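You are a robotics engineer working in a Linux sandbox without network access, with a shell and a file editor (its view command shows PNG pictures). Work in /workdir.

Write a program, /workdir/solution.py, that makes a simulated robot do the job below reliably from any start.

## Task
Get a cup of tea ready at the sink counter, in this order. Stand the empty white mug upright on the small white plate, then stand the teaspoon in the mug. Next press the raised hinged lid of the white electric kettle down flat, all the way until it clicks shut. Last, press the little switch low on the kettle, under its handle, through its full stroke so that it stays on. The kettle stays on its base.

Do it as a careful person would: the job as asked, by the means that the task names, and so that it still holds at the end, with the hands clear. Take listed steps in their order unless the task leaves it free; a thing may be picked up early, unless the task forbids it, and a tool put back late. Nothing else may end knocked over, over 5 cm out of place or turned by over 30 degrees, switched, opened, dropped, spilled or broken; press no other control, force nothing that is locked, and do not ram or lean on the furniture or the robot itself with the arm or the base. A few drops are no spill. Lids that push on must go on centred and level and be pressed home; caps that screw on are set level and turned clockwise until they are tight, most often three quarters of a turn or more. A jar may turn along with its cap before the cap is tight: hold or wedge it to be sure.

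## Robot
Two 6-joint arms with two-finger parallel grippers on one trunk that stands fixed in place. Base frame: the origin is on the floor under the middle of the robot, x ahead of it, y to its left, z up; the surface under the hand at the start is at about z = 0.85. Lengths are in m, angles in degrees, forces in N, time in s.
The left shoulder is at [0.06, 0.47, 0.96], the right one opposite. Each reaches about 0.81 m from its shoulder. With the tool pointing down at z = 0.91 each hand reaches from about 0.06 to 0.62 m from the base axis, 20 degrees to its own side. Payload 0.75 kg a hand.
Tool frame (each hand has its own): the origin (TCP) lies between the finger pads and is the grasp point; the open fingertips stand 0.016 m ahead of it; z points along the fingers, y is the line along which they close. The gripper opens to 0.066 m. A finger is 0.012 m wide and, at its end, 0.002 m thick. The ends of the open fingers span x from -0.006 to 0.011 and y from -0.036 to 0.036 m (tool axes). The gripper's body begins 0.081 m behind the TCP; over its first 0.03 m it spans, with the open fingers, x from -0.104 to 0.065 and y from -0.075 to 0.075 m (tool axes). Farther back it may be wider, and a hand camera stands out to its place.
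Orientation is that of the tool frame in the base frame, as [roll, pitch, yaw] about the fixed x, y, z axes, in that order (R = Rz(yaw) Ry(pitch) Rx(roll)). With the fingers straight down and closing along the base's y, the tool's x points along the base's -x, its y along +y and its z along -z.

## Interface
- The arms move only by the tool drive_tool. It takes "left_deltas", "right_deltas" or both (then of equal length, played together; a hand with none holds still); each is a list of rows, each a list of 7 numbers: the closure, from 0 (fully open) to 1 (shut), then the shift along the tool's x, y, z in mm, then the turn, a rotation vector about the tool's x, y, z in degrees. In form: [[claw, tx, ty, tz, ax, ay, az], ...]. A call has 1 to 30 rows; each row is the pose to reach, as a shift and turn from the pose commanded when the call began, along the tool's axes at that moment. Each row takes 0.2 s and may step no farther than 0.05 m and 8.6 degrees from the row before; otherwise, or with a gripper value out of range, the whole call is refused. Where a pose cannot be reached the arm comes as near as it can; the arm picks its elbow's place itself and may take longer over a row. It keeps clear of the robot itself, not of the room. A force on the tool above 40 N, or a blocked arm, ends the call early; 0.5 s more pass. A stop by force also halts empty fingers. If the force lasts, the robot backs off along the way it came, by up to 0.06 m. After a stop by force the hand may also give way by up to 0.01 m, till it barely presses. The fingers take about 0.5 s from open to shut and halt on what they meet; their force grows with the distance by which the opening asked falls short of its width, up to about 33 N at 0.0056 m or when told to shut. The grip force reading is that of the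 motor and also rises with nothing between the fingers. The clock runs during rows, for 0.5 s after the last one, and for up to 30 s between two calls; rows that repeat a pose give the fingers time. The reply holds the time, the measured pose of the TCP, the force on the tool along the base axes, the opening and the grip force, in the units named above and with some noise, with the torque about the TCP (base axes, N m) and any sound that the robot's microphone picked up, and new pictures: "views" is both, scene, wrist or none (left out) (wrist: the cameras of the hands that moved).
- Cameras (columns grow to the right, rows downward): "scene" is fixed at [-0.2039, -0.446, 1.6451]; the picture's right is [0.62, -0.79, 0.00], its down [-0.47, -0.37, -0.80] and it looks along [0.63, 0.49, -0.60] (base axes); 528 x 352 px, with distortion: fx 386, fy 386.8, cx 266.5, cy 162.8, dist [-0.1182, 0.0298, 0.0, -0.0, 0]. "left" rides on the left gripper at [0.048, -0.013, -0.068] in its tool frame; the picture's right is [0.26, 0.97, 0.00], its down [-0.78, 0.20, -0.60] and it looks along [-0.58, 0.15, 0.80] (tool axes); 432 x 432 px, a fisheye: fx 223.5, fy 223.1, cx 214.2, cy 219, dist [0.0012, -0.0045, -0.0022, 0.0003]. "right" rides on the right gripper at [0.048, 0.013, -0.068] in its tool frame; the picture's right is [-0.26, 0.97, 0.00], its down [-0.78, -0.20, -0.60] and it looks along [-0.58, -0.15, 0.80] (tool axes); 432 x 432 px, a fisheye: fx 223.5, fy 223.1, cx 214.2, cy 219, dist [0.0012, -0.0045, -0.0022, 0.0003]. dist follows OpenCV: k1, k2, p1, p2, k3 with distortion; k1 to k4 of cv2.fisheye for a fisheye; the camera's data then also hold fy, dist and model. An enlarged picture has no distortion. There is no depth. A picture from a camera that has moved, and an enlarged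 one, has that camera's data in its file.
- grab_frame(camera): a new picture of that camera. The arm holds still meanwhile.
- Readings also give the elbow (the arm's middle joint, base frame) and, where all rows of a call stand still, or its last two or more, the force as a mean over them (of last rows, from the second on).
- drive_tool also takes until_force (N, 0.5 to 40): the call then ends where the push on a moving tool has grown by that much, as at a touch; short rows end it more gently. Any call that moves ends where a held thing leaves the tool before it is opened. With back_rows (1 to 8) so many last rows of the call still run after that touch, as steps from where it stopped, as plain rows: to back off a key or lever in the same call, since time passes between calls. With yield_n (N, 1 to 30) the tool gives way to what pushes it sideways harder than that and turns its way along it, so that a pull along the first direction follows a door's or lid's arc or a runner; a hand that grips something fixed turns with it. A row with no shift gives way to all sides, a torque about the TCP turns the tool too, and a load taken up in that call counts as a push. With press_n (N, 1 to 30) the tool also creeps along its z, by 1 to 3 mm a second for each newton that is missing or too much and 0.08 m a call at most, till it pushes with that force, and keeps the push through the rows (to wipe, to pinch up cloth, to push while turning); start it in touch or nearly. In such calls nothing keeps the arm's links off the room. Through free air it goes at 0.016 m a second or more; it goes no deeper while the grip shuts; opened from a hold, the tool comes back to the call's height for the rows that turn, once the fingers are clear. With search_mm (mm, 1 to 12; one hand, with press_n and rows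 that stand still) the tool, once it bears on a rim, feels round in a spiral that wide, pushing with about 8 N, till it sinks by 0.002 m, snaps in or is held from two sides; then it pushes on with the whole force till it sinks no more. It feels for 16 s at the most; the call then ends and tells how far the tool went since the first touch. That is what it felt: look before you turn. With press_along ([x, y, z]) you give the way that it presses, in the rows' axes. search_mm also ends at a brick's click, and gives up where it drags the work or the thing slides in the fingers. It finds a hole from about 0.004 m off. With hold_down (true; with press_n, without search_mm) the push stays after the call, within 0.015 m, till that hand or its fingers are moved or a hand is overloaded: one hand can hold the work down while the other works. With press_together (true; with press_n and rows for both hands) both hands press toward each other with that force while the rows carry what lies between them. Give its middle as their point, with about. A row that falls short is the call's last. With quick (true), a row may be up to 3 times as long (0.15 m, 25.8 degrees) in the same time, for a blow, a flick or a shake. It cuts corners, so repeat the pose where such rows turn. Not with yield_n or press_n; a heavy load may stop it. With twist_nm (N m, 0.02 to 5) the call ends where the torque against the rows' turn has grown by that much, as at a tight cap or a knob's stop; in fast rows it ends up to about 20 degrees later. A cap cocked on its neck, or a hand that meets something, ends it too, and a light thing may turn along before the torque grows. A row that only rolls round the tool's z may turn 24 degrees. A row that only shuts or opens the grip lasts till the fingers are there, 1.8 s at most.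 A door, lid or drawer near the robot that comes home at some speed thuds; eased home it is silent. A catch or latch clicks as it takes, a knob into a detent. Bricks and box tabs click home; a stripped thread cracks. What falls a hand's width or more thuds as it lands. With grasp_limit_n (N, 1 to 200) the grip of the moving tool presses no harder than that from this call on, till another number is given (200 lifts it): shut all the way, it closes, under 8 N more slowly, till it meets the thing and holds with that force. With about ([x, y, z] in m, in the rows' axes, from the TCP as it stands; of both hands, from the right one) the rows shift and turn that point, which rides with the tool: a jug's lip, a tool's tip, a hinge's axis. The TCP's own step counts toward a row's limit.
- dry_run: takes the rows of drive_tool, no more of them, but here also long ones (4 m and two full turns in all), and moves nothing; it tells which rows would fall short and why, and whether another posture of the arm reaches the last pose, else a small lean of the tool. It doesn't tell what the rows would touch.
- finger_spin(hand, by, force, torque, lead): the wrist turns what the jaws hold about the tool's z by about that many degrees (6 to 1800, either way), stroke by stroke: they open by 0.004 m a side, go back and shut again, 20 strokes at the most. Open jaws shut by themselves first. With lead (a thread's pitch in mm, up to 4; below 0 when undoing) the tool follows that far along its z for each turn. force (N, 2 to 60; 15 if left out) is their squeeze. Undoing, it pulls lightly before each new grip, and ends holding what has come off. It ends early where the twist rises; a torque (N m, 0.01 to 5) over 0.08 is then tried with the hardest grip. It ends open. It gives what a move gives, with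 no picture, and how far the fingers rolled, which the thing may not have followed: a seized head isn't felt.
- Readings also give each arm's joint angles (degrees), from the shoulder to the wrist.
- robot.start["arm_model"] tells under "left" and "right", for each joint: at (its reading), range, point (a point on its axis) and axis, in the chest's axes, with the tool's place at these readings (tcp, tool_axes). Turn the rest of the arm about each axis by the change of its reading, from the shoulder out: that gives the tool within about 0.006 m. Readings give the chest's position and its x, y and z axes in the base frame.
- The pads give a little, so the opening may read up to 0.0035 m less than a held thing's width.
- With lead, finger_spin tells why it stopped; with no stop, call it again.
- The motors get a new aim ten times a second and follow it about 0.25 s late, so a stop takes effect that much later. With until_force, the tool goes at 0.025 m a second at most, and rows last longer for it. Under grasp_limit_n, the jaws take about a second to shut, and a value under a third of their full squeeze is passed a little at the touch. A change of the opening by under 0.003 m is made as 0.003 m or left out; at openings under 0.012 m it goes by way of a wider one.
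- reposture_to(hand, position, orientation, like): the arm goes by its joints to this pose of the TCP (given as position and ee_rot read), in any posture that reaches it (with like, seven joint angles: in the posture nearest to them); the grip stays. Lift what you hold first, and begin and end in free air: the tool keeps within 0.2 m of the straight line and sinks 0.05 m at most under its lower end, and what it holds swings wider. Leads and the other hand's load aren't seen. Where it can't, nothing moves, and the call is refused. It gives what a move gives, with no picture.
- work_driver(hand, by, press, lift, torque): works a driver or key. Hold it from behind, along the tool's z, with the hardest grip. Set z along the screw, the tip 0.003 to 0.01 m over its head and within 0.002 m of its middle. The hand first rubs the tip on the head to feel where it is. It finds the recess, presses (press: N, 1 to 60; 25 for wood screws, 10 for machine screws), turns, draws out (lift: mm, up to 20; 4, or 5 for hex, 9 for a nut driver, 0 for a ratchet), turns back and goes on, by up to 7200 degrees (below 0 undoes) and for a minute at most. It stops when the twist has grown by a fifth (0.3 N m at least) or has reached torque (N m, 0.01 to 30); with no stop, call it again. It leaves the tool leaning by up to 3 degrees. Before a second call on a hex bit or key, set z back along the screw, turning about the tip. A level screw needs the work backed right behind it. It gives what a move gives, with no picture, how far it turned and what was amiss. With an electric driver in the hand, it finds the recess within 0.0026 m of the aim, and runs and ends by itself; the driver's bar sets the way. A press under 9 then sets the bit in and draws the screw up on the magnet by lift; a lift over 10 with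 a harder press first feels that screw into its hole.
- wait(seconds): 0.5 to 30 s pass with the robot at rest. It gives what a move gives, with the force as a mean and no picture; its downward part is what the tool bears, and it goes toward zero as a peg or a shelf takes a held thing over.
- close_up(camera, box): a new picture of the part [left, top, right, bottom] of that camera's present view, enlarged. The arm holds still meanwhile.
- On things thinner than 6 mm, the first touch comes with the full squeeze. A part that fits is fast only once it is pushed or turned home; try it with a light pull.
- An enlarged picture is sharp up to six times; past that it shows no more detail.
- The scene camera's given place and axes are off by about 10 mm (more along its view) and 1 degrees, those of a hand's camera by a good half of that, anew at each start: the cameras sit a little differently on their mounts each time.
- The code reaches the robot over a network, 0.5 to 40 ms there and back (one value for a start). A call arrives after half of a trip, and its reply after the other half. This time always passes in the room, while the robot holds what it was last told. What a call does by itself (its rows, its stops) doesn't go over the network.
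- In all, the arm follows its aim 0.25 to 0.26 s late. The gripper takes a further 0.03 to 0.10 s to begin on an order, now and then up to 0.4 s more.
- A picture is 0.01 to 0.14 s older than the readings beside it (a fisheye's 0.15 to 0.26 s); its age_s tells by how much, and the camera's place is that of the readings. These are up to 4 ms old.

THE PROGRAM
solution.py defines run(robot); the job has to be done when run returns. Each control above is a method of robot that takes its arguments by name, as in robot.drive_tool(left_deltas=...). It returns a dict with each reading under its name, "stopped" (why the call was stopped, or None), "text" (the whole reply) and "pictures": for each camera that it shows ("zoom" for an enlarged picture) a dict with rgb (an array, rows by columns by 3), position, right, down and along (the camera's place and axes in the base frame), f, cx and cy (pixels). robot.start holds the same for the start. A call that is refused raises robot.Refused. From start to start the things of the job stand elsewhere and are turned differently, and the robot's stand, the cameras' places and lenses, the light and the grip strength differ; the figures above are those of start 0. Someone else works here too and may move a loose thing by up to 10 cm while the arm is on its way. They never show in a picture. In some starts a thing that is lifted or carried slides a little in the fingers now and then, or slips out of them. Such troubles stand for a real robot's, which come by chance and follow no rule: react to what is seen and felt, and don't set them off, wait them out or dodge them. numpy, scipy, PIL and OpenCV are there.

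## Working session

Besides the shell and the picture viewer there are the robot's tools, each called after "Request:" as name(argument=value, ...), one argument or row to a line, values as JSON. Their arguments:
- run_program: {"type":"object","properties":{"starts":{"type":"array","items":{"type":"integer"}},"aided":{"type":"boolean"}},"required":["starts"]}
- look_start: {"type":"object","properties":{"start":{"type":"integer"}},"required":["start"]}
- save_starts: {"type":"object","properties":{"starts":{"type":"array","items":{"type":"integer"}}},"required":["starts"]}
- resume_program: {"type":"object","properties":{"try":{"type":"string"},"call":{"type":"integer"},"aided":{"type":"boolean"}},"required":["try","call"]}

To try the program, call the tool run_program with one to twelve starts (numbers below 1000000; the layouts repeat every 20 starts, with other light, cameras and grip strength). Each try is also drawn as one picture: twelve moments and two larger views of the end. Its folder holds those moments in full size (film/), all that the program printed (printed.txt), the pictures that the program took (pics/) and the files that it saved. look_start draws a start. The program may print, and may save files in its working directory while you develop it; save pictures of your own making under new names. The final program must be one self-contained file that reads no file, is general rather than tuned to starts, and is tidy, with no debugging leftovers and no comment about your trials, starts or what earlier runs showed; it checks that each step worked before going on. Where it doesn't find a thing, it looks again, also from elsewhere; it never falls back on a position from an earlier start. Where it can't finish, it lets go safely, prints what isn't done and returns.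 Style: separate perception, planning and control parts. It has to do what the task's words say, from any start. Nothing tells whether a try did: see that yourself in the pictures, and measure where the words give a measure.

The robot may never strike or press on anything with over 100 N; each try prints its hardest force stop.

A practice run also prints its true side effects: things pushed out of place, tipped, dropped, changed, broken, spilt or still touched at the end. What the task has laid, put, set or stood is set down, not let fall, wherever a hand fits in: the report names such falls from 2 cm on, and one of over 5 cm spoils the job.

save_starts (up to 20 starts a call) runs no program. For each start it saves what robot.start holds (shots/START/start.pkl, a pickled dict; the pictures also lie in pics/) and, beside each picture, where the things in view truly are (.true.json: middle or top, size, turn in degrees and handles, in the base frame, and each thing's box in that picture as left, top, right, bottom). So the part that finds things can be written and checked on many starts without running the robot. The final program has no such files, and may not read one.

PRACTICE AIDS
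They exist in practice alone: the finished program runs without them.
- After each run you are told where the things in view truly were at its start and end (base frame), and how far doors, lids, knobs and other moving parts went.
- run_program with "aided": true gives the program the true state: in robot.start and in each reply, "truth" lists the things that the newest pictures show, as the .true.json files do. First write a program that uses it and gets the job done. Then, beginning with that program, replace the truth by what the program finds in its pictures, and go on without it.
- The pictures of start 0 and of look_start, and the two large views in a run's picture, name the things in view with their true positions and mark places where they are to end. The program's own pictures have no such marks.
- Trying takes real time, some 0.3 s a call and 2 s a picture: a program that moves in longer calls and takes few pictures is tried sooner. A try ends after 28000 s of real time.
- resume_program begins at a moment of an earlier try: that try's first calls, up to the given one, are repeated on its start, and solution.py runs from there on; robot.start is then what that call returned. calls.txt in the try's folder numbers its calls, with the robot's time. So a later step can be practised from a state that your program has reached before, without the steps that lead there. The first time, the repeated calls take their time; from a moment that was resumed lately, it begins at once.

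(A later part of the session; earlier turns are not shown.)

```bash
cd /workdir && cat src/a_head.py src/b_view.py src/c_map.py
```

```text
"""Tea at the sink counter: mug on plate, teaspoon in mug, kettle lid shut, kettle on.

The fixed camera maps the counter and finds the things on it. The arms read their own pose
only roughly, so each hand is located by matching the speckle in its camera's picture to
that map. Lengths are in m and angles in degrees. The parts are: geometry, perception,
planning, control and the job itself.
"""
from contextlib import suppress
from dataclasses import dataclass, replace
from itertools import chain, product

import cv2
import numpy as np
from scipy import ndimage
from scipy.optimize import least_squares
from scipy.spatial.transform import Rotation

# ======================================================================================
# Geometry
# ======================================================================================

UP = np.array([0.0, 0.0, 1.0])
COUNTER_Z = 0.85


def unit(v):
    v = np.asarray(v, float)
    return v / np.linalg.norm(v, axis=-1, keepdims=True)


def turn(rotvec):
    """Rotation matrix of a rotation vector."""
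    return Rotation.from_rotvec(np.asarray(rotvec, float), degrees=True).as_matrix()


def turn_of(matrix):
    """Rotation vector of a rotation matrix."""
    return Rotation.from_matrix(matrix).as_rotvec(degrees=True)


def level(heading):
    """Level unit vector(s) with this heading."""
    a = np.radians(heading)
    return np.stack([np.cos(a), np.sin(a), np.zeros_like(a)], axis=-1)


def heading_of(v):
    return float(np.degrees(np.arctan2(v[1], v[0])))


def angle_between(a, b):
    return float(np.degrees(np.arccos(np.clip(unit(a) @ unit(b), -1, 1))))


def wrap(angle):
    return (angle + 180.0) % 360.0 - 180.0


def level_distance(a, b):
    return np.linalg.norm((np.asarray(a) - b)[..., :2], axis=-1)


@dataclass(frozen=True)
class Pose:
    """A place p and axes R (as columns)."""
    p: np.ndarray
    R: np.ndarray

    def __matmul__(self, other):
        return Pose(self.apply(other.p), self.R @ other.R)

    def apply(self, points):
        return np.asarray(points, float) @ self.R.T + self.p

    def inverse(self):
        return Pose(-self.R.T @ self.p, self.R.T)

    def shifted(self, shift):
        return Pose(self.p + shift, self.R)

    def nudged(self, step):
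        """Shifted by step[:3] and turned on the spot by step[3:], in the outer axes."""
        return Pose(self.p + step[:3], turn(step[3:]) @ self.R)

    def slid(self, x, y, swing):
        return self.nudged(np.array([x, y, 0, 0, 0, swing]))

    def step_to(self, other):
        return np.r_[other.p - self.p, turn_of(other.R @ self.R.T)]

    def towards(self, other, share):
        return self.nudged(share * self.step_to(other))


def is_near(a, b, distance, angle):
    step = a.step_to(b)
    return np.linalg.norm(step[:3]) < distance and np.linalg.norm(step[3:]) < angle


# ======================================================================================
# Perception: pictures
# ======================================================================================

FISHEYE_FIELD = 60.0


@dataclass(frozen=True)
class View:
    """A picture, its lens, the camera's pose (x right, y down, z along the view) and a mask
    of the part that the hand's own fingers hide."""
    rgb: np.ndarray
    pose: Pose
    focal: np.ndarray
    centre: np.ndarray
    model: str
    dist: np.ndarray
    hidden: np.ndarray = None

    @staticmethod
    def of(picture):
        axes = np.column_stack([picture["right"], picture["down"], picture["along"]])
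        pose = Pose(np.array(picture["position"], float), Rotation.from_matrix(axes).as_matrix())
        return View(np.asarray(picture["rgb"], np.float32), pose,
                    np.array([picture["f"], picture.get("fy", picture["f"])]),
                    np.array([picture["cx"], picture["cy"]]), picture.get("model", "plain"),
                    np.asarray(picture.get("dist", np.zeros(4)), float))

    @property
    def size(self):
        return np.array(self.rgb.shape[1::-1])

    @property
    def grey(self):
        return self.rgb.mean(axis=2)

    def at(self, pose):
        return replace(self, pose=pose)

    def _stretch(self, r):
        k = self.dist
        if self.model == "fisheye":
            return 1 + k[0] * r**2 + k[1] * r**4 + k[2] * r**6 + k[3] * r**8
        r = np.minimum(r, 1.5)
        return 1 + k[0] * r**2 + k[1] * r**4

    def project(self, points):
        """Pixels (column, row) of points."""
        q = (np.asarray(points) - self.pose.p) @ self.pose.R
        off = np.maximum(np.hypot(q[..., 0], q[..., 1]), 1e-9)
        if self.model == "fisheye":
            r = np.minimum(np.arctan2(off, q[..., 2]), 1.6)
        else:
            r = off / np.maximum(q[..., 2], 1e-6)
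        return self.centre + self.focal * q[..., :2] * (r * self._stretch(r) / off)[..., None]

    def rays(self, pixels):
        q = (np.asarray(pixels) - self.centre) / self.focal
        seen = np.maximum(np.linalg.norm(q, axis=-1), 1e-9)
        r = seen
        for _ in range(8):
            r = seen / self._stretch(r)
        off = r if self.model == "fisheye" else np.arctan(r)
        local = np.concatenate([q * (np.sin(off) / seen)[..., None], np.cos(off)[..., None]], -1)
        return local @ self.pose.R.T

    def on_level(self, pixels, z=COUNTER_Z):
        """Where the rays of these pixels meet the level plane at height z."""
        rays = self.rays(pixels)
        return self.pose.p + rays * ((z - self.pose.p[2]) / rays[..., 2])[..., None]

    def along_sight(self, point, z):
        """The place at height z on the line of sight through a point."""
        sight = point - self.pose.p
        return point + sight * (z - point[2]) / sight[2]

    def shows(self, pixels, margin=2):
        inside = ((pixels >= margin) & (pixels <= self.size - 1 - margin)).all(axis=-1)
        if self.model == "fisheye":
            off = np.linalg.norm((pixels - self.centre) / self.focal, axis=-1)
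            inside &= off < np.radians(FISHEYE_FIELD)
        if self.hidden is not None:
            inside &= sample(self.hidden, pixels) < 0.5
        return inside

    def pixel_size(self, point):
        return float(np.linalg.norm(point - self.pose.p) / self.focal[0])


def sample(image, pixels):
    """Interpolated values of an image at an array of (column, row) places."""
    pixels = np.asarray(pixels, np.float32)
    flat = pixels.reshape(-1, 2)
    grid = np.zeros((-(-len(flat) // 1024) * 1024, 2), np.float32)
    grid[:len(flat)] = flat
    values = cv2.remap(image, grid.reshape(-1, 1024, 2), None, cv2.INTER_LINEAR,
                       borderMode=cv2.BORDER_REPLICATE)
    return values.reshape(len(grid), -1)[:len(flat)].reshape(pixels.shape[:-1] + image.shape[2:])


def blur(image, sigma):
    return cv2.GaussianBlur(np.asarray(image, np.float32), (0, 0), sigma)


def masked_blur(image, mask, sigma):
    return blur(image * mask, sigma) / np.maximum(blur(mask, sigma), 1e-3)


def damped(misfits):
    """Misfits, made so that a least-squares fit pays little heed to the large ones."""
    return np.sign(misfits) * np.sqrt(np.log1p(misfits**2))


def peak_offset(before, at, after):
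    """Offset of the top of the parabola through three neighbouring values."""
    return np.clip(0.5 * (before - after) / np.minimum(before - 2 * at + after, -1e-9), -1, 1)


@dataclass(frozen=True)
class Grid:
    """A level raster; rows run along x and columns along y."""
    low: tuple
    high: tuple
    cell: float

    @staticmethod
    def around(place, reach, cell=0.001):
        return Grid(place[:2] - reach, place[:2] + reach + cell / 2, cell)

    def points(self, z=COUNTER_Z):
        x, y = (np.arange(a, b, self.cell) for a, b in zip(self.low, self.high))
        return np.stack(np.broadcast_arrays(x[:, None], y[None, :], z), axis=-1)

    def place(self, index, z=COUNTER_Z):
        xy = np.asarray(self.low) + self.cell * np.asarray(index, float)
        return np.concatenate([xy, np.full(xy.shape[:-1] + (1,), z)], axis=-1)


def rectify(views, points):
    """The colours that the views show at these points, and the mask of those shown."""
    total = np.zeros(points.shape, np.float32)
    weights = np.zeros(points.shape[:-1], np.float32)
    for view in views:
        pixels = view.project(points)
        inset = np.minimum(pixels, view.size - pixels).min(axis=-1)
        weight = view.shows(pixels) * np.clip(inset, 1, 30).astype(np.float32)
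        total += weight[..., None] * sample(view.rgb, pixels)
        weights += weight
    return total / np.maximum(weights, 1e-6)[..., None], weights > 0


@dataclass(frozen=True)
class Outline:
    """Points on a thing's edges, each with the edge's direction and a step into the thing."""
    points: np.ndarray
    along: np.ndarray
    inward: np.ndarray

    @staticmethod
    def line(start, end, inward, count):
        share = (np.arange(count)[:, None] + 0.5) / count
        along = np.subtract(end, start)
        return Outline(start + share * along, np.tile(unit(along), (count, 1)),
                       np.tile(unit(inward), (count, 1)))

    @staticmethod
    def circle(radius, height=0.0, count=96):
        out = level(np.arange(count) * 360.0 / count)
        return Outline(radius * out + height * UP, np.cross(UP, out), -out)

    @staticmethod
    def tube(path, radius, eye, count):
        """Both edges, seen from eye, of a tube along a path of (x, z) places."""
        path = np.insert(np.asarray(path, float), 1, 0.0, axis=1)
        length = np.r_[0, np.cumsum(np.linalg.norm(np.diff(path, axis=0), axis=1))]
        at = np.linspace(0, length[-1], count)
        middle = np.column_stack([np.interp(at, length, column) for column in path.T])
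        along = unit(np.gradient(middle, axis=0))
        out = unit(np.cross(along, middle - eye))
        return Outline.join([Outline(middle + s * radius * out, along, -s * out) for s in (1, -1)])

    @staticmethod
    def join(parts):
        return Outline(*(np.vstack([getattr(part, name) for part in parts])
                         for name in ("points", "along", "inward")))

    def only(self, keep):
        return Outline(self.points[keep], self.along[keep], self.inward[keep])

    def placed(self, pose):
        return Outline(pose.apply(self.points), self.along @ pose.R.T, self.inward @ pose.R.T)

    def in_view(self, view):
        """The points' pixels and the edges' normals there, which point out of the thing."""
        pixels = view.project(self.points)
        tangent = unit(view.project(self.points + 1e-4 * self.along) - pixels + 1e-12)
        normal = np.stack([-tangent[:, 1], tangent[:, 0]], axis=1)
        into = ((view.project(self.points + 1e-4 * self.inward) - pixels) * normal).sum(axis=1)
        return pixels, normal * np.where(into > 0, -1, 1)[:, None]


def profiles(image, pixels, normals, reach):
    """Offsets along the normals, and the image's change over 2 px there, evened out sideways."""
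    offsets = np.arange(-reach - 1, reach + 1.01, 0.25)
    across = pixels[:, None] + offsets[:, None] * normals[:, None]
    along = normals[:, None, ::-1] * [1, -1]
    profile = np.mean([sample(image, across + k * along) for k in (-3, -1.5, 0, 1.5, 3)], axis=0)
    return offsets[4:-4], profile[:, 8:] - profile[:, :-8]


def strongest(strength, offsets, pixels, normals):
    best = strength.argmax(axis=1)
    inner = (best > 0) & (best < len(offsets) - 1)
    return pixels + offsets[best, None] * normals, strength.max(axis=1) * inner


def steepest_rise(image, pixels, normals, reach):
    """Where a grey image rises most steeply along each normal, and by how much."""
    offsets, change = profiles(image, pixels, normals, reach)
    return strongest(change, offsets, pixels, normals)


def strongest_change(colours, pixels, normals, reach):
    """Where the colour changes most along each normal, and by how much."""
    offsets, change = profiles(colours, pixels, normals, reach)
    return strongest(np.linalg.norm(change, axis=-1), offsets, pixels, normals)


def contrast(image, view, outline, gap):
    """How much higher the image is just inside than just outside each point of an outline."""
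    pixels, normals = outline.in_view(view)
    step = normals * max(1.0, gap / view.pixel_size(outline.points[0]))
    change = sample(image, pixels - step) - sample(image, pixels + step)
    change[~view.shows(pixels)] = 0
    return change


def edge_evidence(colours, view, outline, gap):
    """How many of an outline's points lie on a steady change of colour."""
    if len(outline.points) == 0:
        return 0.0
    change = ndimage.uniform_filter1d(contrast(colours, view, outline, gap), 7, axis=0)
    return float(np.minimum(np.linalg.norm(change, axis=1) / 0.45, 1).sum())


def fit_on_counter(views, edges_from, guess, reach):
    """Slides and swings a thing until its edges, as edges_from(eye) gives them, lie on those
    in the views. Gives its pose."""
    colours = [blur(np.log(view.rgb + 15), 0.6) for view in views]
    step = np.zeros(3)

    def measure(image, view, width):
        pose = guess.slid(*step)
        outline = edges_from(pose.inverse().apply(view.pose.p))
        pixels, normals = outline.placed(pose).in_view(view)
        size = view.pixel_size(pose.apply(outline.points.mean(axis=0)))
        edges, change = strongest_change(image, pixels, normals, max(2.0, width / size))
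        seen = view.shows(pixels) & (change > 0.12)
        return view, outline.points[seen], edges[seen], normals[seen] * size

    def misfit(x):
        off = [((view.project(guess.slid(*x).apply(points)) - edges) * normals).sum(axis=1)
               for view, points, edges, normals in found]
        return np.r_[damped(np.concatenate(off) / 0.0008), x / [0.02, 0.02, 15.0]]

    for width in reach * np.array([1.0, 1.0, 0.7, 0.5]):
        found = [measure(image, view, width) for image, view in zip(colours, views)]
        step = least_squares(misfit, step, x_scale=[0.001, 0.001, 1], ftol=1e-4).x
    return guess.slid(*step)


def overlaps_body(points, eye, radii, heights):
    """Whether the line of sight to each point meets an upright round body at the origin."""
    z = np.linspace(heights[0], heights[-1], 24)
    axis = z[:, None] * UP - eye
    sight = unit(points - eye)
    rise = np.where(np.abs(sight[:, 2:]) < 0.05, 0.05, sight[:, 2:])
    cut = eye + sight[:, None] * (axis[:, 2] / rise)[..., None]
    radius = np.interp(z, heights, radii)
    through = np.linalg.norm(cut[..., :2], axis=-1) < radius
    nearest = eye + sight * (-(sight[:, :2] @ eye[:2]) / (sight[:, :2]**2).sum(axis=1))[:, None]
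    beside = np.hypot(*nearest[:, :2].T) < np.interp(nearest[:, 2], heights, radii, 0, 0)
    return through.any(axis=1) | beside


# ======================================================================================
# Perception: the counter's map, and a camera's pose on it
# ======================================================================================

MAP_GRID = Grid((0.24, -0.56), (0.72, 0.40), 0.00125)
MAP_MIDDLE = np.array([0.45, -0.05, COUNTER_Z])
PATCH = 28


def speckle(colours, shown):
    """The fine pattern of a rectified picture, evened out in contrast."""
    mask = shown.astype(np.float32)
    grey = np.log(colours.mean(axis=2) + 20)
    fine = masked_blur(grey, mask, 0.8) - masked_blur(grey, mask, 3.5)
    return mask * fine / np.sqrt(masked_blur(fine**2, mask, 7.0) + 0.015**2)


@dataclass(frozen=True)
class Sighting:
    """A hand camera's view, put right, with its pixels that were matched to map points."""
    view: View
    pixels: np.ndarray
    points: np.ndarray


class CounterMap:
    """The counter from above, made of the fixed camera's close-ups."""

    def __init__(self, tiles):
        self.tiles = tiles
        self.points = MAP_GRID.points()
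        self.pattern = speckle(*rectify(tiles, self.points))

    def _matches(self, view, search, stride):
        colours, shown = rectify([view], self.points)
        away = np.linalg.norm(self.points - view.pose.p, axis=-1)
        shown &= away**2 / max(view.pose.p[2] - COUNTER_Z, 0.01) / view.focal[0] < 0.0035
        pattern = speckle(colours, shown)
        whole = cv2.erode(shown.astype(np.uint8), np.ones((PATCH, PATCH)), anchor=(0, 0),
                          borderValue=0)
        reach = int(search / MAP_GRID.cell)
        found = []
        for i, j in stride * np.argwhere(whole[::stride, ::stride]):
            top, left = max(i - reach, 0), max(j - reach, 0)
            window = self.pattern[top:i + PATCH + reach, left:j + PATCH + reach]
            score = cv2.matchTemplate(window, pattern[i:i + PATCH, j:j + PATCH],
                                      cv2.TM_CCOEFF_NORMED)
            a, b = np.unravel_index(score.argmax(), score.shape)
            if score[a, b] > 0.35 and 0 < a < score.shape[0] - 1 and 0 < b < score.shape[1] - 1:
                found.append([i, j, top + a + peak_offset(*score[a - 1:a + 2, b]),
                              left + b + peak_offset(*score[a, b - 1:b + 2])])
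        found = np.reshape(found, (-1, 4)) + (PATCH - 1) / 2
        return MAP_GRID.place(found[:, :2]), MAP_GRID.place(found[:, 2:])

    def locate(self, view):
        """The Sighting of a view whose pose is roughly known, or None."""
        guess = view.pose
        for search, stride, tolerance in ((0.075, 14, 0.004), (0.012, 14, 0.002),
                                          (0.005, 10, 0.001)):
            seen, mapped = self._matches(view, search, stride)
            if len(seen) < 10:
                return None
            _, agree = cv2.findHomography(1000 * seen[:, :2], 1000 * mapped[:, :2], cv2.RANSAC,
                                          1000 * tolerance, maxIters=5000)
            if agree is None or agree.sum() < 10:
                return None
            agree = agree.ravel() > 0
            pixels, points = view.project(seen[agree]), mapped[agree]

            def misfit(step):
                moved = view.at(guess.nudged(step))
                return np.r_[(moved.project(points) - pixels).ravel() / 0.7,
                             step[:3] / 0.01, step[3:] / 3.0]

            step = least_squares(misfit, guess.step_to(view.pose), loss="soft_l1",
                                 x_scale=[0.003] * 3 + [1.0] * 3).x
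            view = view.at(guess.nudged(step))
        plausible = np.linalg.norm(step[:3]) < 0.08 and np.linalg.norm(step[3:]) < 15
        return Sighting(view, pixels, points) if plausible and len(points) >= 45 else None


def level_scene(scene_pose, given_pose, sightings, read_poses):
    """The fixed camera's pose that agrees best with the hands' sightings.

    scene_pose is the pose that the map was made with, given_pose the one the robot tells,
    and read_poses are the hand cameras' poses as the arms read them.
    """
    picks = [np.linspace(0, len(s.points) - 1, 80).astype(int) for s in sightings]
    local = [(s.points[k] - scene_pose.p) @ scene_pose.R for s, k in zip(sightings, picks)]

    def misfit(x):
        steps = x.reshape(-1, 6)
        scene = given_pose.nudged(steps[0])
        out = [steps[0, :3] / 0.010, steps[0, 3:] / 0.8]
        for sighting, pick, rays, read, step in zip(sightings, picks, local, read_poses, steps[1:]):
            rays = rays @ scene.R.T
            points = scene.p + rays * ((COUNTER_Z - scene.p[2]) / rays[:, 2:])
            pose = read.nudged(step)
            fingers = [0.0, 0.0, 0.085]
            out += [(sighting.view.at(pose).project(points) - sighting.pixels[pick]).ravel() / 0.3,
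                    (pose.apply(fingers) - read.apply(fingers)) / 0.007, step[3:] / 4.0]
        return np.concatenate(out)

    start = [given_pose.step_to(scene_pose)]
    start += [read.step_to(s.view.pose) for s, read in zip(sightings, read_poses)]
    best = least_squares(misfit, np.concatenate(start), loss="soft_l1", x_scale="jac").x
    return given_pose.nudged(best[:6])
```

```bash
cd /workdir && cat src/d_fingers.py src/e_things.py src/f_kettle.py
```

```text
# ======================================================================================
# Perception: the fingers in the hand's own camera
# ======================================================================================

FULL_OPENING = 0.066
FINGERTIP = np.array([0.0057, 0.0, 0.016])
HAND_CAMERA = np.array([0.048, 0.0, -0.068])
FINGER_WINDOW = [(0.0045, 0.0185), (-0.0145, 0.0717), (0.0130, 0.0593), (0.0100, 0.0717)]


def finger_edges(opening, side):
    """Corners (back inner, front inner, front outer) of a fingertip and its edges' runs."""
    y = side * opening / 2
    corners = np.array([[0.0008, y, 0.016], [0.0106, y, 0.016], [0.0106, y + side * 0.0022, 0.016]])
    runs = np.array([[-0.358, side * 0.098, -1], [0.204, side * 0.098, -1], [0.204, side * 0.42, -1]])
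    return corners, runs


def finger_outline(opening):
    """The edges of both fingers, and of the window in each finger's inner face."""
    parts = []
    for side in (1, -1):
        (back, front, outer), runs = finger_edges(opening, side)
        apex, heel, kink, toe = ([x, side * (opening / 2 + 0.098 * depth), 0.016 - depth]
                                 for x, depth in FINGER_WINDOW)
        parts += [Outline.line(back, back + 0.062 * runs[0], [1, 0, 0], 28),
                  Outline.line(outer, outer + 0.025 * runs[2], [-1, 0, 0], 18),
                  Outline.line(back, front, [0, 0, -1], 5),
                  Outline.line(apex, heel, [-1, 0, 0], 20),
                  Outline.line(apex, kink, [1, 0, 0], 20),
                  Outline.line(heel, toe, [0, 0, -1], 10)]
    return Outline.join(parts)


def finger_mask(view, mount, opening, grow=5):
    """1 where the fingers cover the picture of a camera with this pose on the tool."""
    mask = np.zeros(view.rgb.shape[:2], np.uint8)
    share = np.linspace(0, 1, 12)[:, None, None]
    for side in (1, -1):
        corners, runs = finger_edges(opening, side)
        wedge = corners + share * runs * [[0.085], [0.06], [0.06]]
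        knuckle = [(x, side * (opening / 2 + y), z) for y in (0.006, 0.016, 0.026) for x, z in
                   ((0.020, -0.040), (0.027, -0.043), (0.033, -0.052), (0.03, -0.07), (-0.03, -0.07))]
        for part in (wedge, knuckle):
            pixels = view.at(mount).project(np.reshape(part, (-1, 3))).round().astype(np.int32)
            cv2.fillConvexPoly(mask, cv2.convexHull(pixels), 1)
    return cv2.dilate(mask, np.ones((2 * grow + 1, 2 * grow + 1))).astype(np.float32)


def likely_mounts(colours, view, outline, count):
    """Shifts of the view's camera that lay the outline on edges, the likeliest first."""
    _, normals = outline.in_view(view)
    span = np.arange(-0.0168, 0.0169, 0.0014)
    shifts = np.stack(np.meshgrid(span, span, 1.6 * span), axis=-1) @ view.pose.R.T
    soft, scores = blur(colours, 1.6), []
    for layer in shifts:
        pixels = view.project(outline.points - layer[..., None, :])
        change = sample(soft, pixels + 3 * normals) - sample(soft, pixels - 3 * normals)
        change = np.linalg.norm(ndimage.uniform_filter1d(change, 5, axis=2), axis=-1)
        scores.append((np.minimum(change, 0.3) * view.shows(pixels)).mean(axis=-1))
    scores = np.array(scores)
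    peaks = scores == ndimage.maximum_filter(scores, 3)
    return shifts[peaks][np.argsort(-scores[peaks])[:count]]


def fit_mount(colours, view, outline, shift):
    """(share of the outline that agrees, step of the camera) of a fit that begins at shift."""
    step = np.r_[shift, 0, 0, 0]

    def misfit(x):
        off = ((view.at(view.pose.nudged(x)).project(outline.points) - edges) * normals).sum(axis=1)
        return np.r_[damped(off[clear] / 0.5), x[:3] / 0.007, x[3:] / 0.5]

    for reach in (5, 4, 3, 3):
        pixels, normals = outline.in_view(view.at(view.pose.nudged(step)))
        edges, change = strongest_change(colours, pixels, normals, reach)
        shown = view.shows(pixels, 6)
        clear = shown & (change > 0.05)
        step = least_squares(misfit, step, x_scale=[0.001] * 3 + [0.3] * 3, ftol=1e-4).x
    agree = (np.abs(misfit(step)[:-6]) < damped(1.6)).sum()
    return agree / max(shown.sum(), 0.8 * len(shown)), step


def calibrate_mount(views, opening, given):
    """The hand camera's true pose on the tool, from the fingers in its views, or None."""
    outline, fits = finger_outline(opening), []
    for view in views:
        colours, view = blur(np.log(view.rgb + 15), 0.6), replace(view, pose=given, hidden=None)
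        fits += [fit_mount(colours, view, outline, shift)
                 for shift in likely_mounts(colours, view, outline, 4)]
    _, best = max(fits, key=lambda fit: fit[0])
    steps = [step for share, step in fits
             if share > 0.7 and np.linalg.norm(step[:3] - best[:3]) < 0.002]
    return given.nudged(np.mean(steps, axis=0)) if steps else None


# ======================================================================================
# Perception: mug and plate, by the edge between their white enamel and their dark rim
# ======================================================================================

MUG_RADIUS, MUG_HEIGHT, MUG_FLOOR = 0.039, 0.078, 0.006
MUG_HANDLE = [(0.044, 0.066), (0.058, 0.066), (0.069, 0.058), (0.072, 0.044), (0.069, 0.031),
              (0.057, 0.023), (0.044, 0.021)]
PLATE_RADIUS, PLATE_HEIGHT, PLATE_FLOOR = 0.080, 0.020, 0.006
PLATE_PROFILE = ([0.048, 0.078, 0.081, 0.082], [PLATE_FLOOR, PLATE_HEIGHT, PLATE_HEIGHT, 0.0])
UPRIGHT = (0.0, 0.0, 0.0)


@dataclass(frozen=True)
class Rim:
    """The circle where a thing's white ends, and its height above the thing's foot."""
    radius: float
    height: float


MUG_RIM = Rim(0.0391, 0.0775)
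PLATE_RIM = Rim(0.0785, 0.0180)


def search_rim(views, rim, grid, foot_z, lean=UPRIGHT):
    """The pose of the rim with this lean that shows most clearly on the grid."""
    z = foot_z + rim.height
    points = grid.points(z)
    plane = Pose(points.mean(axis=(0, 1)), turn(lean))
    points = plane.apply(points - plane.p)
    colours, shown = rectify(views, points)
    shown = cv2.erode(shown.astype(np.uint8), np.ones((7, 7)))
    dx, dy = np.gradient(blur(np.log(colours[..., :2].mean(axis=2) + 15), 0.0008 / grid.cell))
    edge = np.hypot(dx, dy)
    gain = shown * np.minimum(edge / (80 * grid.cell), 1) / np.maximum(edge, 1e-6)
    radius = rim.radius / grid.cell
    half = int(radius + 5)
    i, j = np.mgrid[-half:half + 1, -half:half + 1]
    r = np.maximum(np.hypot(i, j), 1e-6)
    ring = np.exp(-0.5 * ((r - radius) * grid.cell / 0.0008)**2)
    ring /= ring.sum()
    score = -sum(cv2.filter2D(d * gain, -1, (ring * k / r).astype(np.float32),
                              borderType=cv2.BORDER_CONSTANT) for d, k in ((dx, i), (dy, j)))
    middle = points[np.unravel_index(score.argmax(), score.shape)]
    return Pose(views[0].along_sight(middle, z), plane.R)


def fit_rim(view, rim, guess, slack, reach=0.003):
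    """The rim's pose in one view, and the share of its part in view that agrees.

    slack tells how far (x, y, z in m, then tilt in degrees) it may well lie off the guess.
    """
    outline = Outline.circle(rim.radius)
    grey = blur(view.rgb[..., :2].mean(axis=2), 0.6)
    scale = np.r_[slack, slack[3]]
    size = view.pixel_size(guess.p)
    step = np.zeros(5)

    def pose_at(x):
        return guess.nudged(np.r_[x, 0])

    for width in (reach, reach / 2, reach / 3):
        pixels, normals = outline.placed(pose_at(step)).in_view(view)
        edges, drop = steepest_rise(-grey, pixels, normals, max(2.0, width / size))
        usable = view.shows(edges, 3) & (drop > 0.25 * (sample(grey, edges) + 15))

        def misfit(x):
            off = ((view.project(pose_at(x).apply(outline.points)) - edges) * normals).sum(axis=1)
            return np.r_[damped(off[usable] * size / 0.0004), x / scale]

        step = least_squares(misfit, step, x_scale=[0.001] * 3 + [1] * 2).x
    close = np.abs(misfit(step)[:-5]) < damped(max(3.0, 0.7 * size / 0.0004))
    return pose_at(step), close.sum() / max(view.shows(pixels, 3).sum(), 0.5 * len(pixels))


def refind_rim(view, rim, guess):
    """The pose of a rim that may have shifted and tipped from the guess, or None."""
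    slack = [0.01, 0.01, 0.01, 12.0]
    pose, share = fit_rim(view, rim, guess, slack, 0.004)
    if share < 0.85:
        starts = [guess.nudged(np.array([x, y, z, 0, 0, 0])) for x, y, z in
                  product((-0.008, 0, 0.008), (-0.008, 0, 0.008), (0, -0.012))]
        pose, share = max((fit_rim(view, rim, start, slack, 0.006) for start in starts),
                          key=lambda fit: fit[1])
    return pose if share > 0.6 else None


def fit_standing_rim(view, rim, guess):
    """Where an upright rim at the guess's height stands, and the share of it that was seen."""
    sight = guess.p - view.pose.p
    pose, share = fit_rim(view, rim, guess, [0.008, 0.008, 0.008, 1.0])
    middle = view.along_sight(pose.p, guess.p[2])
    fits = np.linalg.norm(middle - pose.p) < 0.004 + 0.03 * np.linalg.norm(sight)
    return middle, share * (fits and angle_between(pose.R[:, 2], UP) < 8)


def find_rim(views, rim, grid, foot_z=COUNTER_Z, least=0.7):
    """Where the foot of the upright thing with this rim stands, or None."""
    guess = search_rim(views, rim, grid, foot_z)
    middle, share = max((fit_standing_rim(view, rim, guess) for view in views),
                        key=lambda fit: fit[1])
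    return middle - rim.height * UP if share >= least else None


@dataclass(frozen=True)
class Mug:
    """Where the mug stands, its handle's heading if that is known, and its lean as a turn."""
    foot: np.ndarray
    handle: float = None
    lean: tuple = UPRIGHT

    @staticmethod
    def under(rim):
        """The mug whose rim has this pose."""
        return Mug(rim.apply(-MUG_RIM.height * UP), None, tuple(turn_of(rim.R) * [1, 1, 0]))

    def frame(self, height=MUG_RIM.height, heading=0.0):
        axes = turn(self.lean) @ turn(heading * UP)
        return Pose(self.foot + height * axes[:, 2], axes)

    @property
    def rim(self):
        return self.frame().p


def handle_evidence(view, mug):
    """How clearly the mug's handle shows at each heading, in steps of 5."""
    colour = np.log(view.rgb + 15)
    cream = blur(1.5 * colour[..., :2].mean(axis=2) - colour[..., 2], 0.7)
    evidence = []
    for heading in range(0, 360, 5):
        foot = mug.frame(0.0, heading)
        eye = foot.inverse().apply(view.pose.p)
        edges = Outline.tube(MUG_HANDLE, 0.0055, eye, 16)
        free = ~overlaps_body(edges.points, eye, [0.043, 0.043], [0.0, MUG_HEIGHT])
        free &= view.shows(view.project(foot.apply(edges.points)))
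        gain = contrast(cream, view, edges.placed(foot), 0.003)
        evidence.append((free * np.clip(gain / 0.15, -1, 1)).sum() / max(free.sum(), 14))
    return np.array(evidence)


def with_handle(views, mug):
    evidence = np.max([handle_evidence(view, mug) for view in views], axis=0)
    return replace(mug, handle=5.0 * evidence.argmax()) if evidence.max() > 0.52 else mug


def find_mug(views, grid, foot_z=COUNTER_Z, least=0.7):
    """The mug that stands upright on the grid, or None."""
    foot = find_rim(views, MUG_RIM, grid, foot_z, least)
    return None if foot is None else with_handle(views, Mug(foot))


def find_leaning_mug(views, grid):
    """The mug that leans on something low, such as the plate's rim, or None."""
    fits = []
    for tilt, heading in product((10, 20), range(0, 360, 30)):
        guess = search_rim(views, MUG_RIM, grid, COUNTER_Z + 0.012, tilt * level(heading))
        fits += [fit_rim(view, MUG_RIM, guess, [0.006, 0.006, 0.006, 8.0]) for view in views]
    rim, share = max(fits, key=lambda fit: fit[1])
    return with_handle(views, Mug.under(rim)) if share > 0.75 else None


def refind_mug(view, mug, reach):
    """The mug in a hand's view, within reach of where it is taken to be, or None."""
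    if mug.lean == UPRIGHT:
        seen = find_mug([view], Grid.around(mug.foot, reach + 0.05), mug.foot[2],
                        0.7 if reach > 0.02 else 0.5)
    else:
        rim = refind_rim(view, MUG_RIM, mug.frame())
        seen = rim and with_handle([view], Mug.under(rim))
    return seen if seen and level_distance(seen.rim, mug.rim) < reach else None


def mug_is_empty(view, mug):
    """Whether the mug's inside, seen from straight above, has no edges but round ones."""
    return mug_clutter(view, mug) < 0.03


def mug_clutter(view, mug):
    radii = np.arange(0.004, 0.033, 0.0005)[:, None, None]
    around = level(np.arange(0, 360, 2))
    points, step = mug.rim + radii * around, 0.001 * np.cross(UP, around)
    colours = blur(np.log(view.rgb + 15), 0.8)
    change = sample(colours, view.project(points + step)) - sample(colours, view.project(points - step))
    return float(np.percentile(np.linalg.norm(change, axis=-1), 97))


# ======================================================================================
# Perception: the kettle. Its frame stands under its middle, with x towards the handle.
# ======================================================================================

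KETTLE_HEIGHTS = [0.024, 0.060, 0.110, 0.160, 0.210]
KETTLE_RADII = [0.0760, 0.0760, 0.0715, 0.0660, 0.0570]
KETTLE_BASE_RADIUS = 0.0845
KETTLE_MOUTH = Rim(0.0526, 0.214)
KETTLE_HANDLE = [(0.070, 0.195), (0.090, 0.196), (0.108, 0.182), (0.120, 0.156), (0.116, 0.119),
                 (0.110, 0.083), (0.099, 0.070), (0.086, 0.065)]
LID_HINGE = np.array([0.0592, 0.0, 0.215])
LID_OPEN = 82.0
SWITCH_HINGE = np.array([0.0653, 0.0, 0.039])
SWITCH_STROKE = 14.0


def lid_frame(kettle, angle):
    """The lid's frame: on its hinge, and as the kettle's when it is shut."""
    return kettle @ Pose(LID_HINGE, turn([0, angle, 0]))


def switch_frame(kettle, angle):
    return kettle @ Pose(SWITCH_HINGE, turn([0, angle, 0]))


def kettle_body_edges(eye):
    """The flanks and the near halves of the base and the mouth, seen from eye."""
    z = np.linspace(0.035, 0.20, 24)
    radius = np.interp(z, KETTLE_HEIGHTS, KETTLE_RADII)
    slope = np.gradient(radius, z)
    spread = np.degrees(np.arccos(np.clip(
        (radius + slope * (eye[2] - z)) / np.hypot(eye[0], eye[1]), -1, 1)))
    parts = []
    for side in (1, -1):
        out = level(heading_of(eye) + side * spread)
        parts.append(Outline(radius[:, None] * out + z[:, None] * UP,
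                             slope[:, None] * out + UP, -out))
    out = level(heading_of(eye) + np.linspace(-75, 75, 24))
    for radius, z in ((KETTLE_BASE_RADIUS, 0.002), (KETTLE_MOUTH.radius, KETTLE_MOUTH.height)):
        parts.append(Outline(radius * out + z * UP, np.cross(UP, out), -out))
    return Outline.join(parts)


def switch_edges(angle):
    near, far, half = 0.0266, 0.0548, 0.013
    sides = [Outline.line(np.array([near, s * half, 0]), [far, s * half, 0], [0, -s, 0], 8)
             for s in (1, -1)]
    end = Outline.line(np.array([far, -half, 0]), [far, half, 0], [-1, 0, 0], 8)
    return Outline.join(sides + [end]).placed(Pose(SWITCH_HINGE, turn([0, angle, 0])))


def kettle_handle_edges(eye, in_front=False):
    """The handle and the switch where they stand out from the body, or else in front of it."""
    edges = Outline.join([Outline.tube(KETTLE_HANDLE, 0.011, eye, 24), switch_edges(0.0)])
    apart = ~overlaps_body(edges.points, eye, np.add(KETTLE_RADII, 0.003), KETTLE_HEIGHTS)
    return edges.only(apart | (in_front and eye[0] > 0))


def lid_edges(angle):
    """The round edge, the straight front and the knob of the lid, opened by this angle."""
    disc = Outline.circle(0.0555, 0.001, 72).placed(Pose(np.array([-0.0585, 0, 0]), np.eye(3)))
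    front = Outline.line(np.array([-0.090, -0.042, 0.002]), [-0.090, 0.042, 0.002], [1, 0, 0], 20)
    knob = Outline.circle(0.011, 0.021, 16).placed(Pose(np.array([-0.0715, 0, 0]), np.eye(3)))
    edges = Outline.join([disc.only(disc.points[:, 0] > -0.090), front, knob])
    return edges.placed(Pose(LID_HINGE, turn([0, angle, 0])))


def search_kettle(views, grid):
    """The place on the grid where a white body with a dark top shows most clearly."""
    whites = [blur(np.log(view.rgb.min(axis=2) + 15),
                   max(0.8, 0.25 * grid.cell / view.pixel_size(MAP_MIDDLE))) for view in views]
    sign = np.repeat([1, 1, 1, -1], 24)

    def evidence(white, view, place):
        edges = kettle_body_edges(view.pose.p - place).placed(Pose(place, np.eye(3)))
        return np.clip(sign * contrast(white, view, edges, 0.6 * grid.cell) / 0.5, -1, 1).sum()

    return max(grid.points().reshape(-1, 3),
               key=lambda place: sum(evidence(*pair, place) for pair in zip(whites, views)))


def kettle_evidence(views, colours, kettle):
    """How many points of the handle, the switch and the open or shut lid lie on edges, and
    how many of them are in view."""
    def count(view, image, lid):
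        handle = kettle_handle_edges(kettle.inverse().apply(view.pose.p), in_front=True)
        edges = Outline.join([handle, lid_edges(lid)]).placed(kettle)
        return edge_evidence(image, view, edges, 0.003), view.shows(view.project(edges.points)).sum()

    return max((np.sum([count(*pair, lid) for pair in zip(views, colours)], axis=0)
                for lid in (LID_OPEN, 0.0)), key=surplus)


def surplus(evidence):
    on_edges, in_view = evidence
    return on_edges - 0.4 * in_view


def kettle_edges(eye):
    return Outline.join([kettle_body_edges(eye), kettle_handle_edges(eye)])


def refine_kettle(views, guess):
    """The best of several fits that start turned a little from the guess, or None."""
    colours = [blur(np.log(view.rgb + 15), 1.0) for view in views]
    fits = [fit_on_counter(views, kettle_edges, guess.slid(0, 0, swing), 0.004)
            for swing in (0, -3, 3, -6, 6)]
    (on_edges, in_view), kettle = max(((kettle_evidence(views, colours, fit), fit) for fit in fits),
                                      key=lambda pair: surplus(pair[0]))
    return kettle if on_edges > 0.68 * max(in_view, 60) else None


def find_kettle(views, near):
    """The kettle's pose in close views that show it near this place, or None."""
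    place = search_kettle(views, Grid.around(near, 0.036, 0.006))
    body = fit_on_counter(views, kettle_body_edges, Pose(place, np.eye(3)), 0.006)
    colours = [blur(np.log(view.rgb + 15), 1.0) for view in views]
    guess = max((Pose(body.p, turn(heading * UP)) for heading in range(0, 360, 2)),
                key=lambda pose: surplus(kettle_evidence(views, colours, pose)))
    return refine_kettle(views, guess)


def lid_angle(view, kettle):
    """How far the lid stands open in this view."""
    colours = blur(np.log(view.rgb + 15), 0.8)
    return float(max(np.arange(0, LID_OPEN + 1, 2), key=lambda angle: edge_evidence(
        colours, view, lid_edges(angle).placed(kettle), 0.0015)))


def lamp_is_lit(view, kettle):
    """Whether a bright spot shows on the dark switch."""
    u, w = np.meshgrid(np.linspace(0.031, 0.050, 20), np.linspace(-0.008, 0.008, 17))
    face = np.column_stack([u.ravel(), w.ravel(), np.full(u.size, 0.004)])
    pixels = view.project(switch_frame(kettle, SWITCH_STROKE).apply(face))
    if not view.shows(pixels).all():
        return False
    blue = sample(view.rgb, pixels)[:, 2]
    return bool(blue.max() > max(150, 2.5 * np.percentile(blue, 25)))
```

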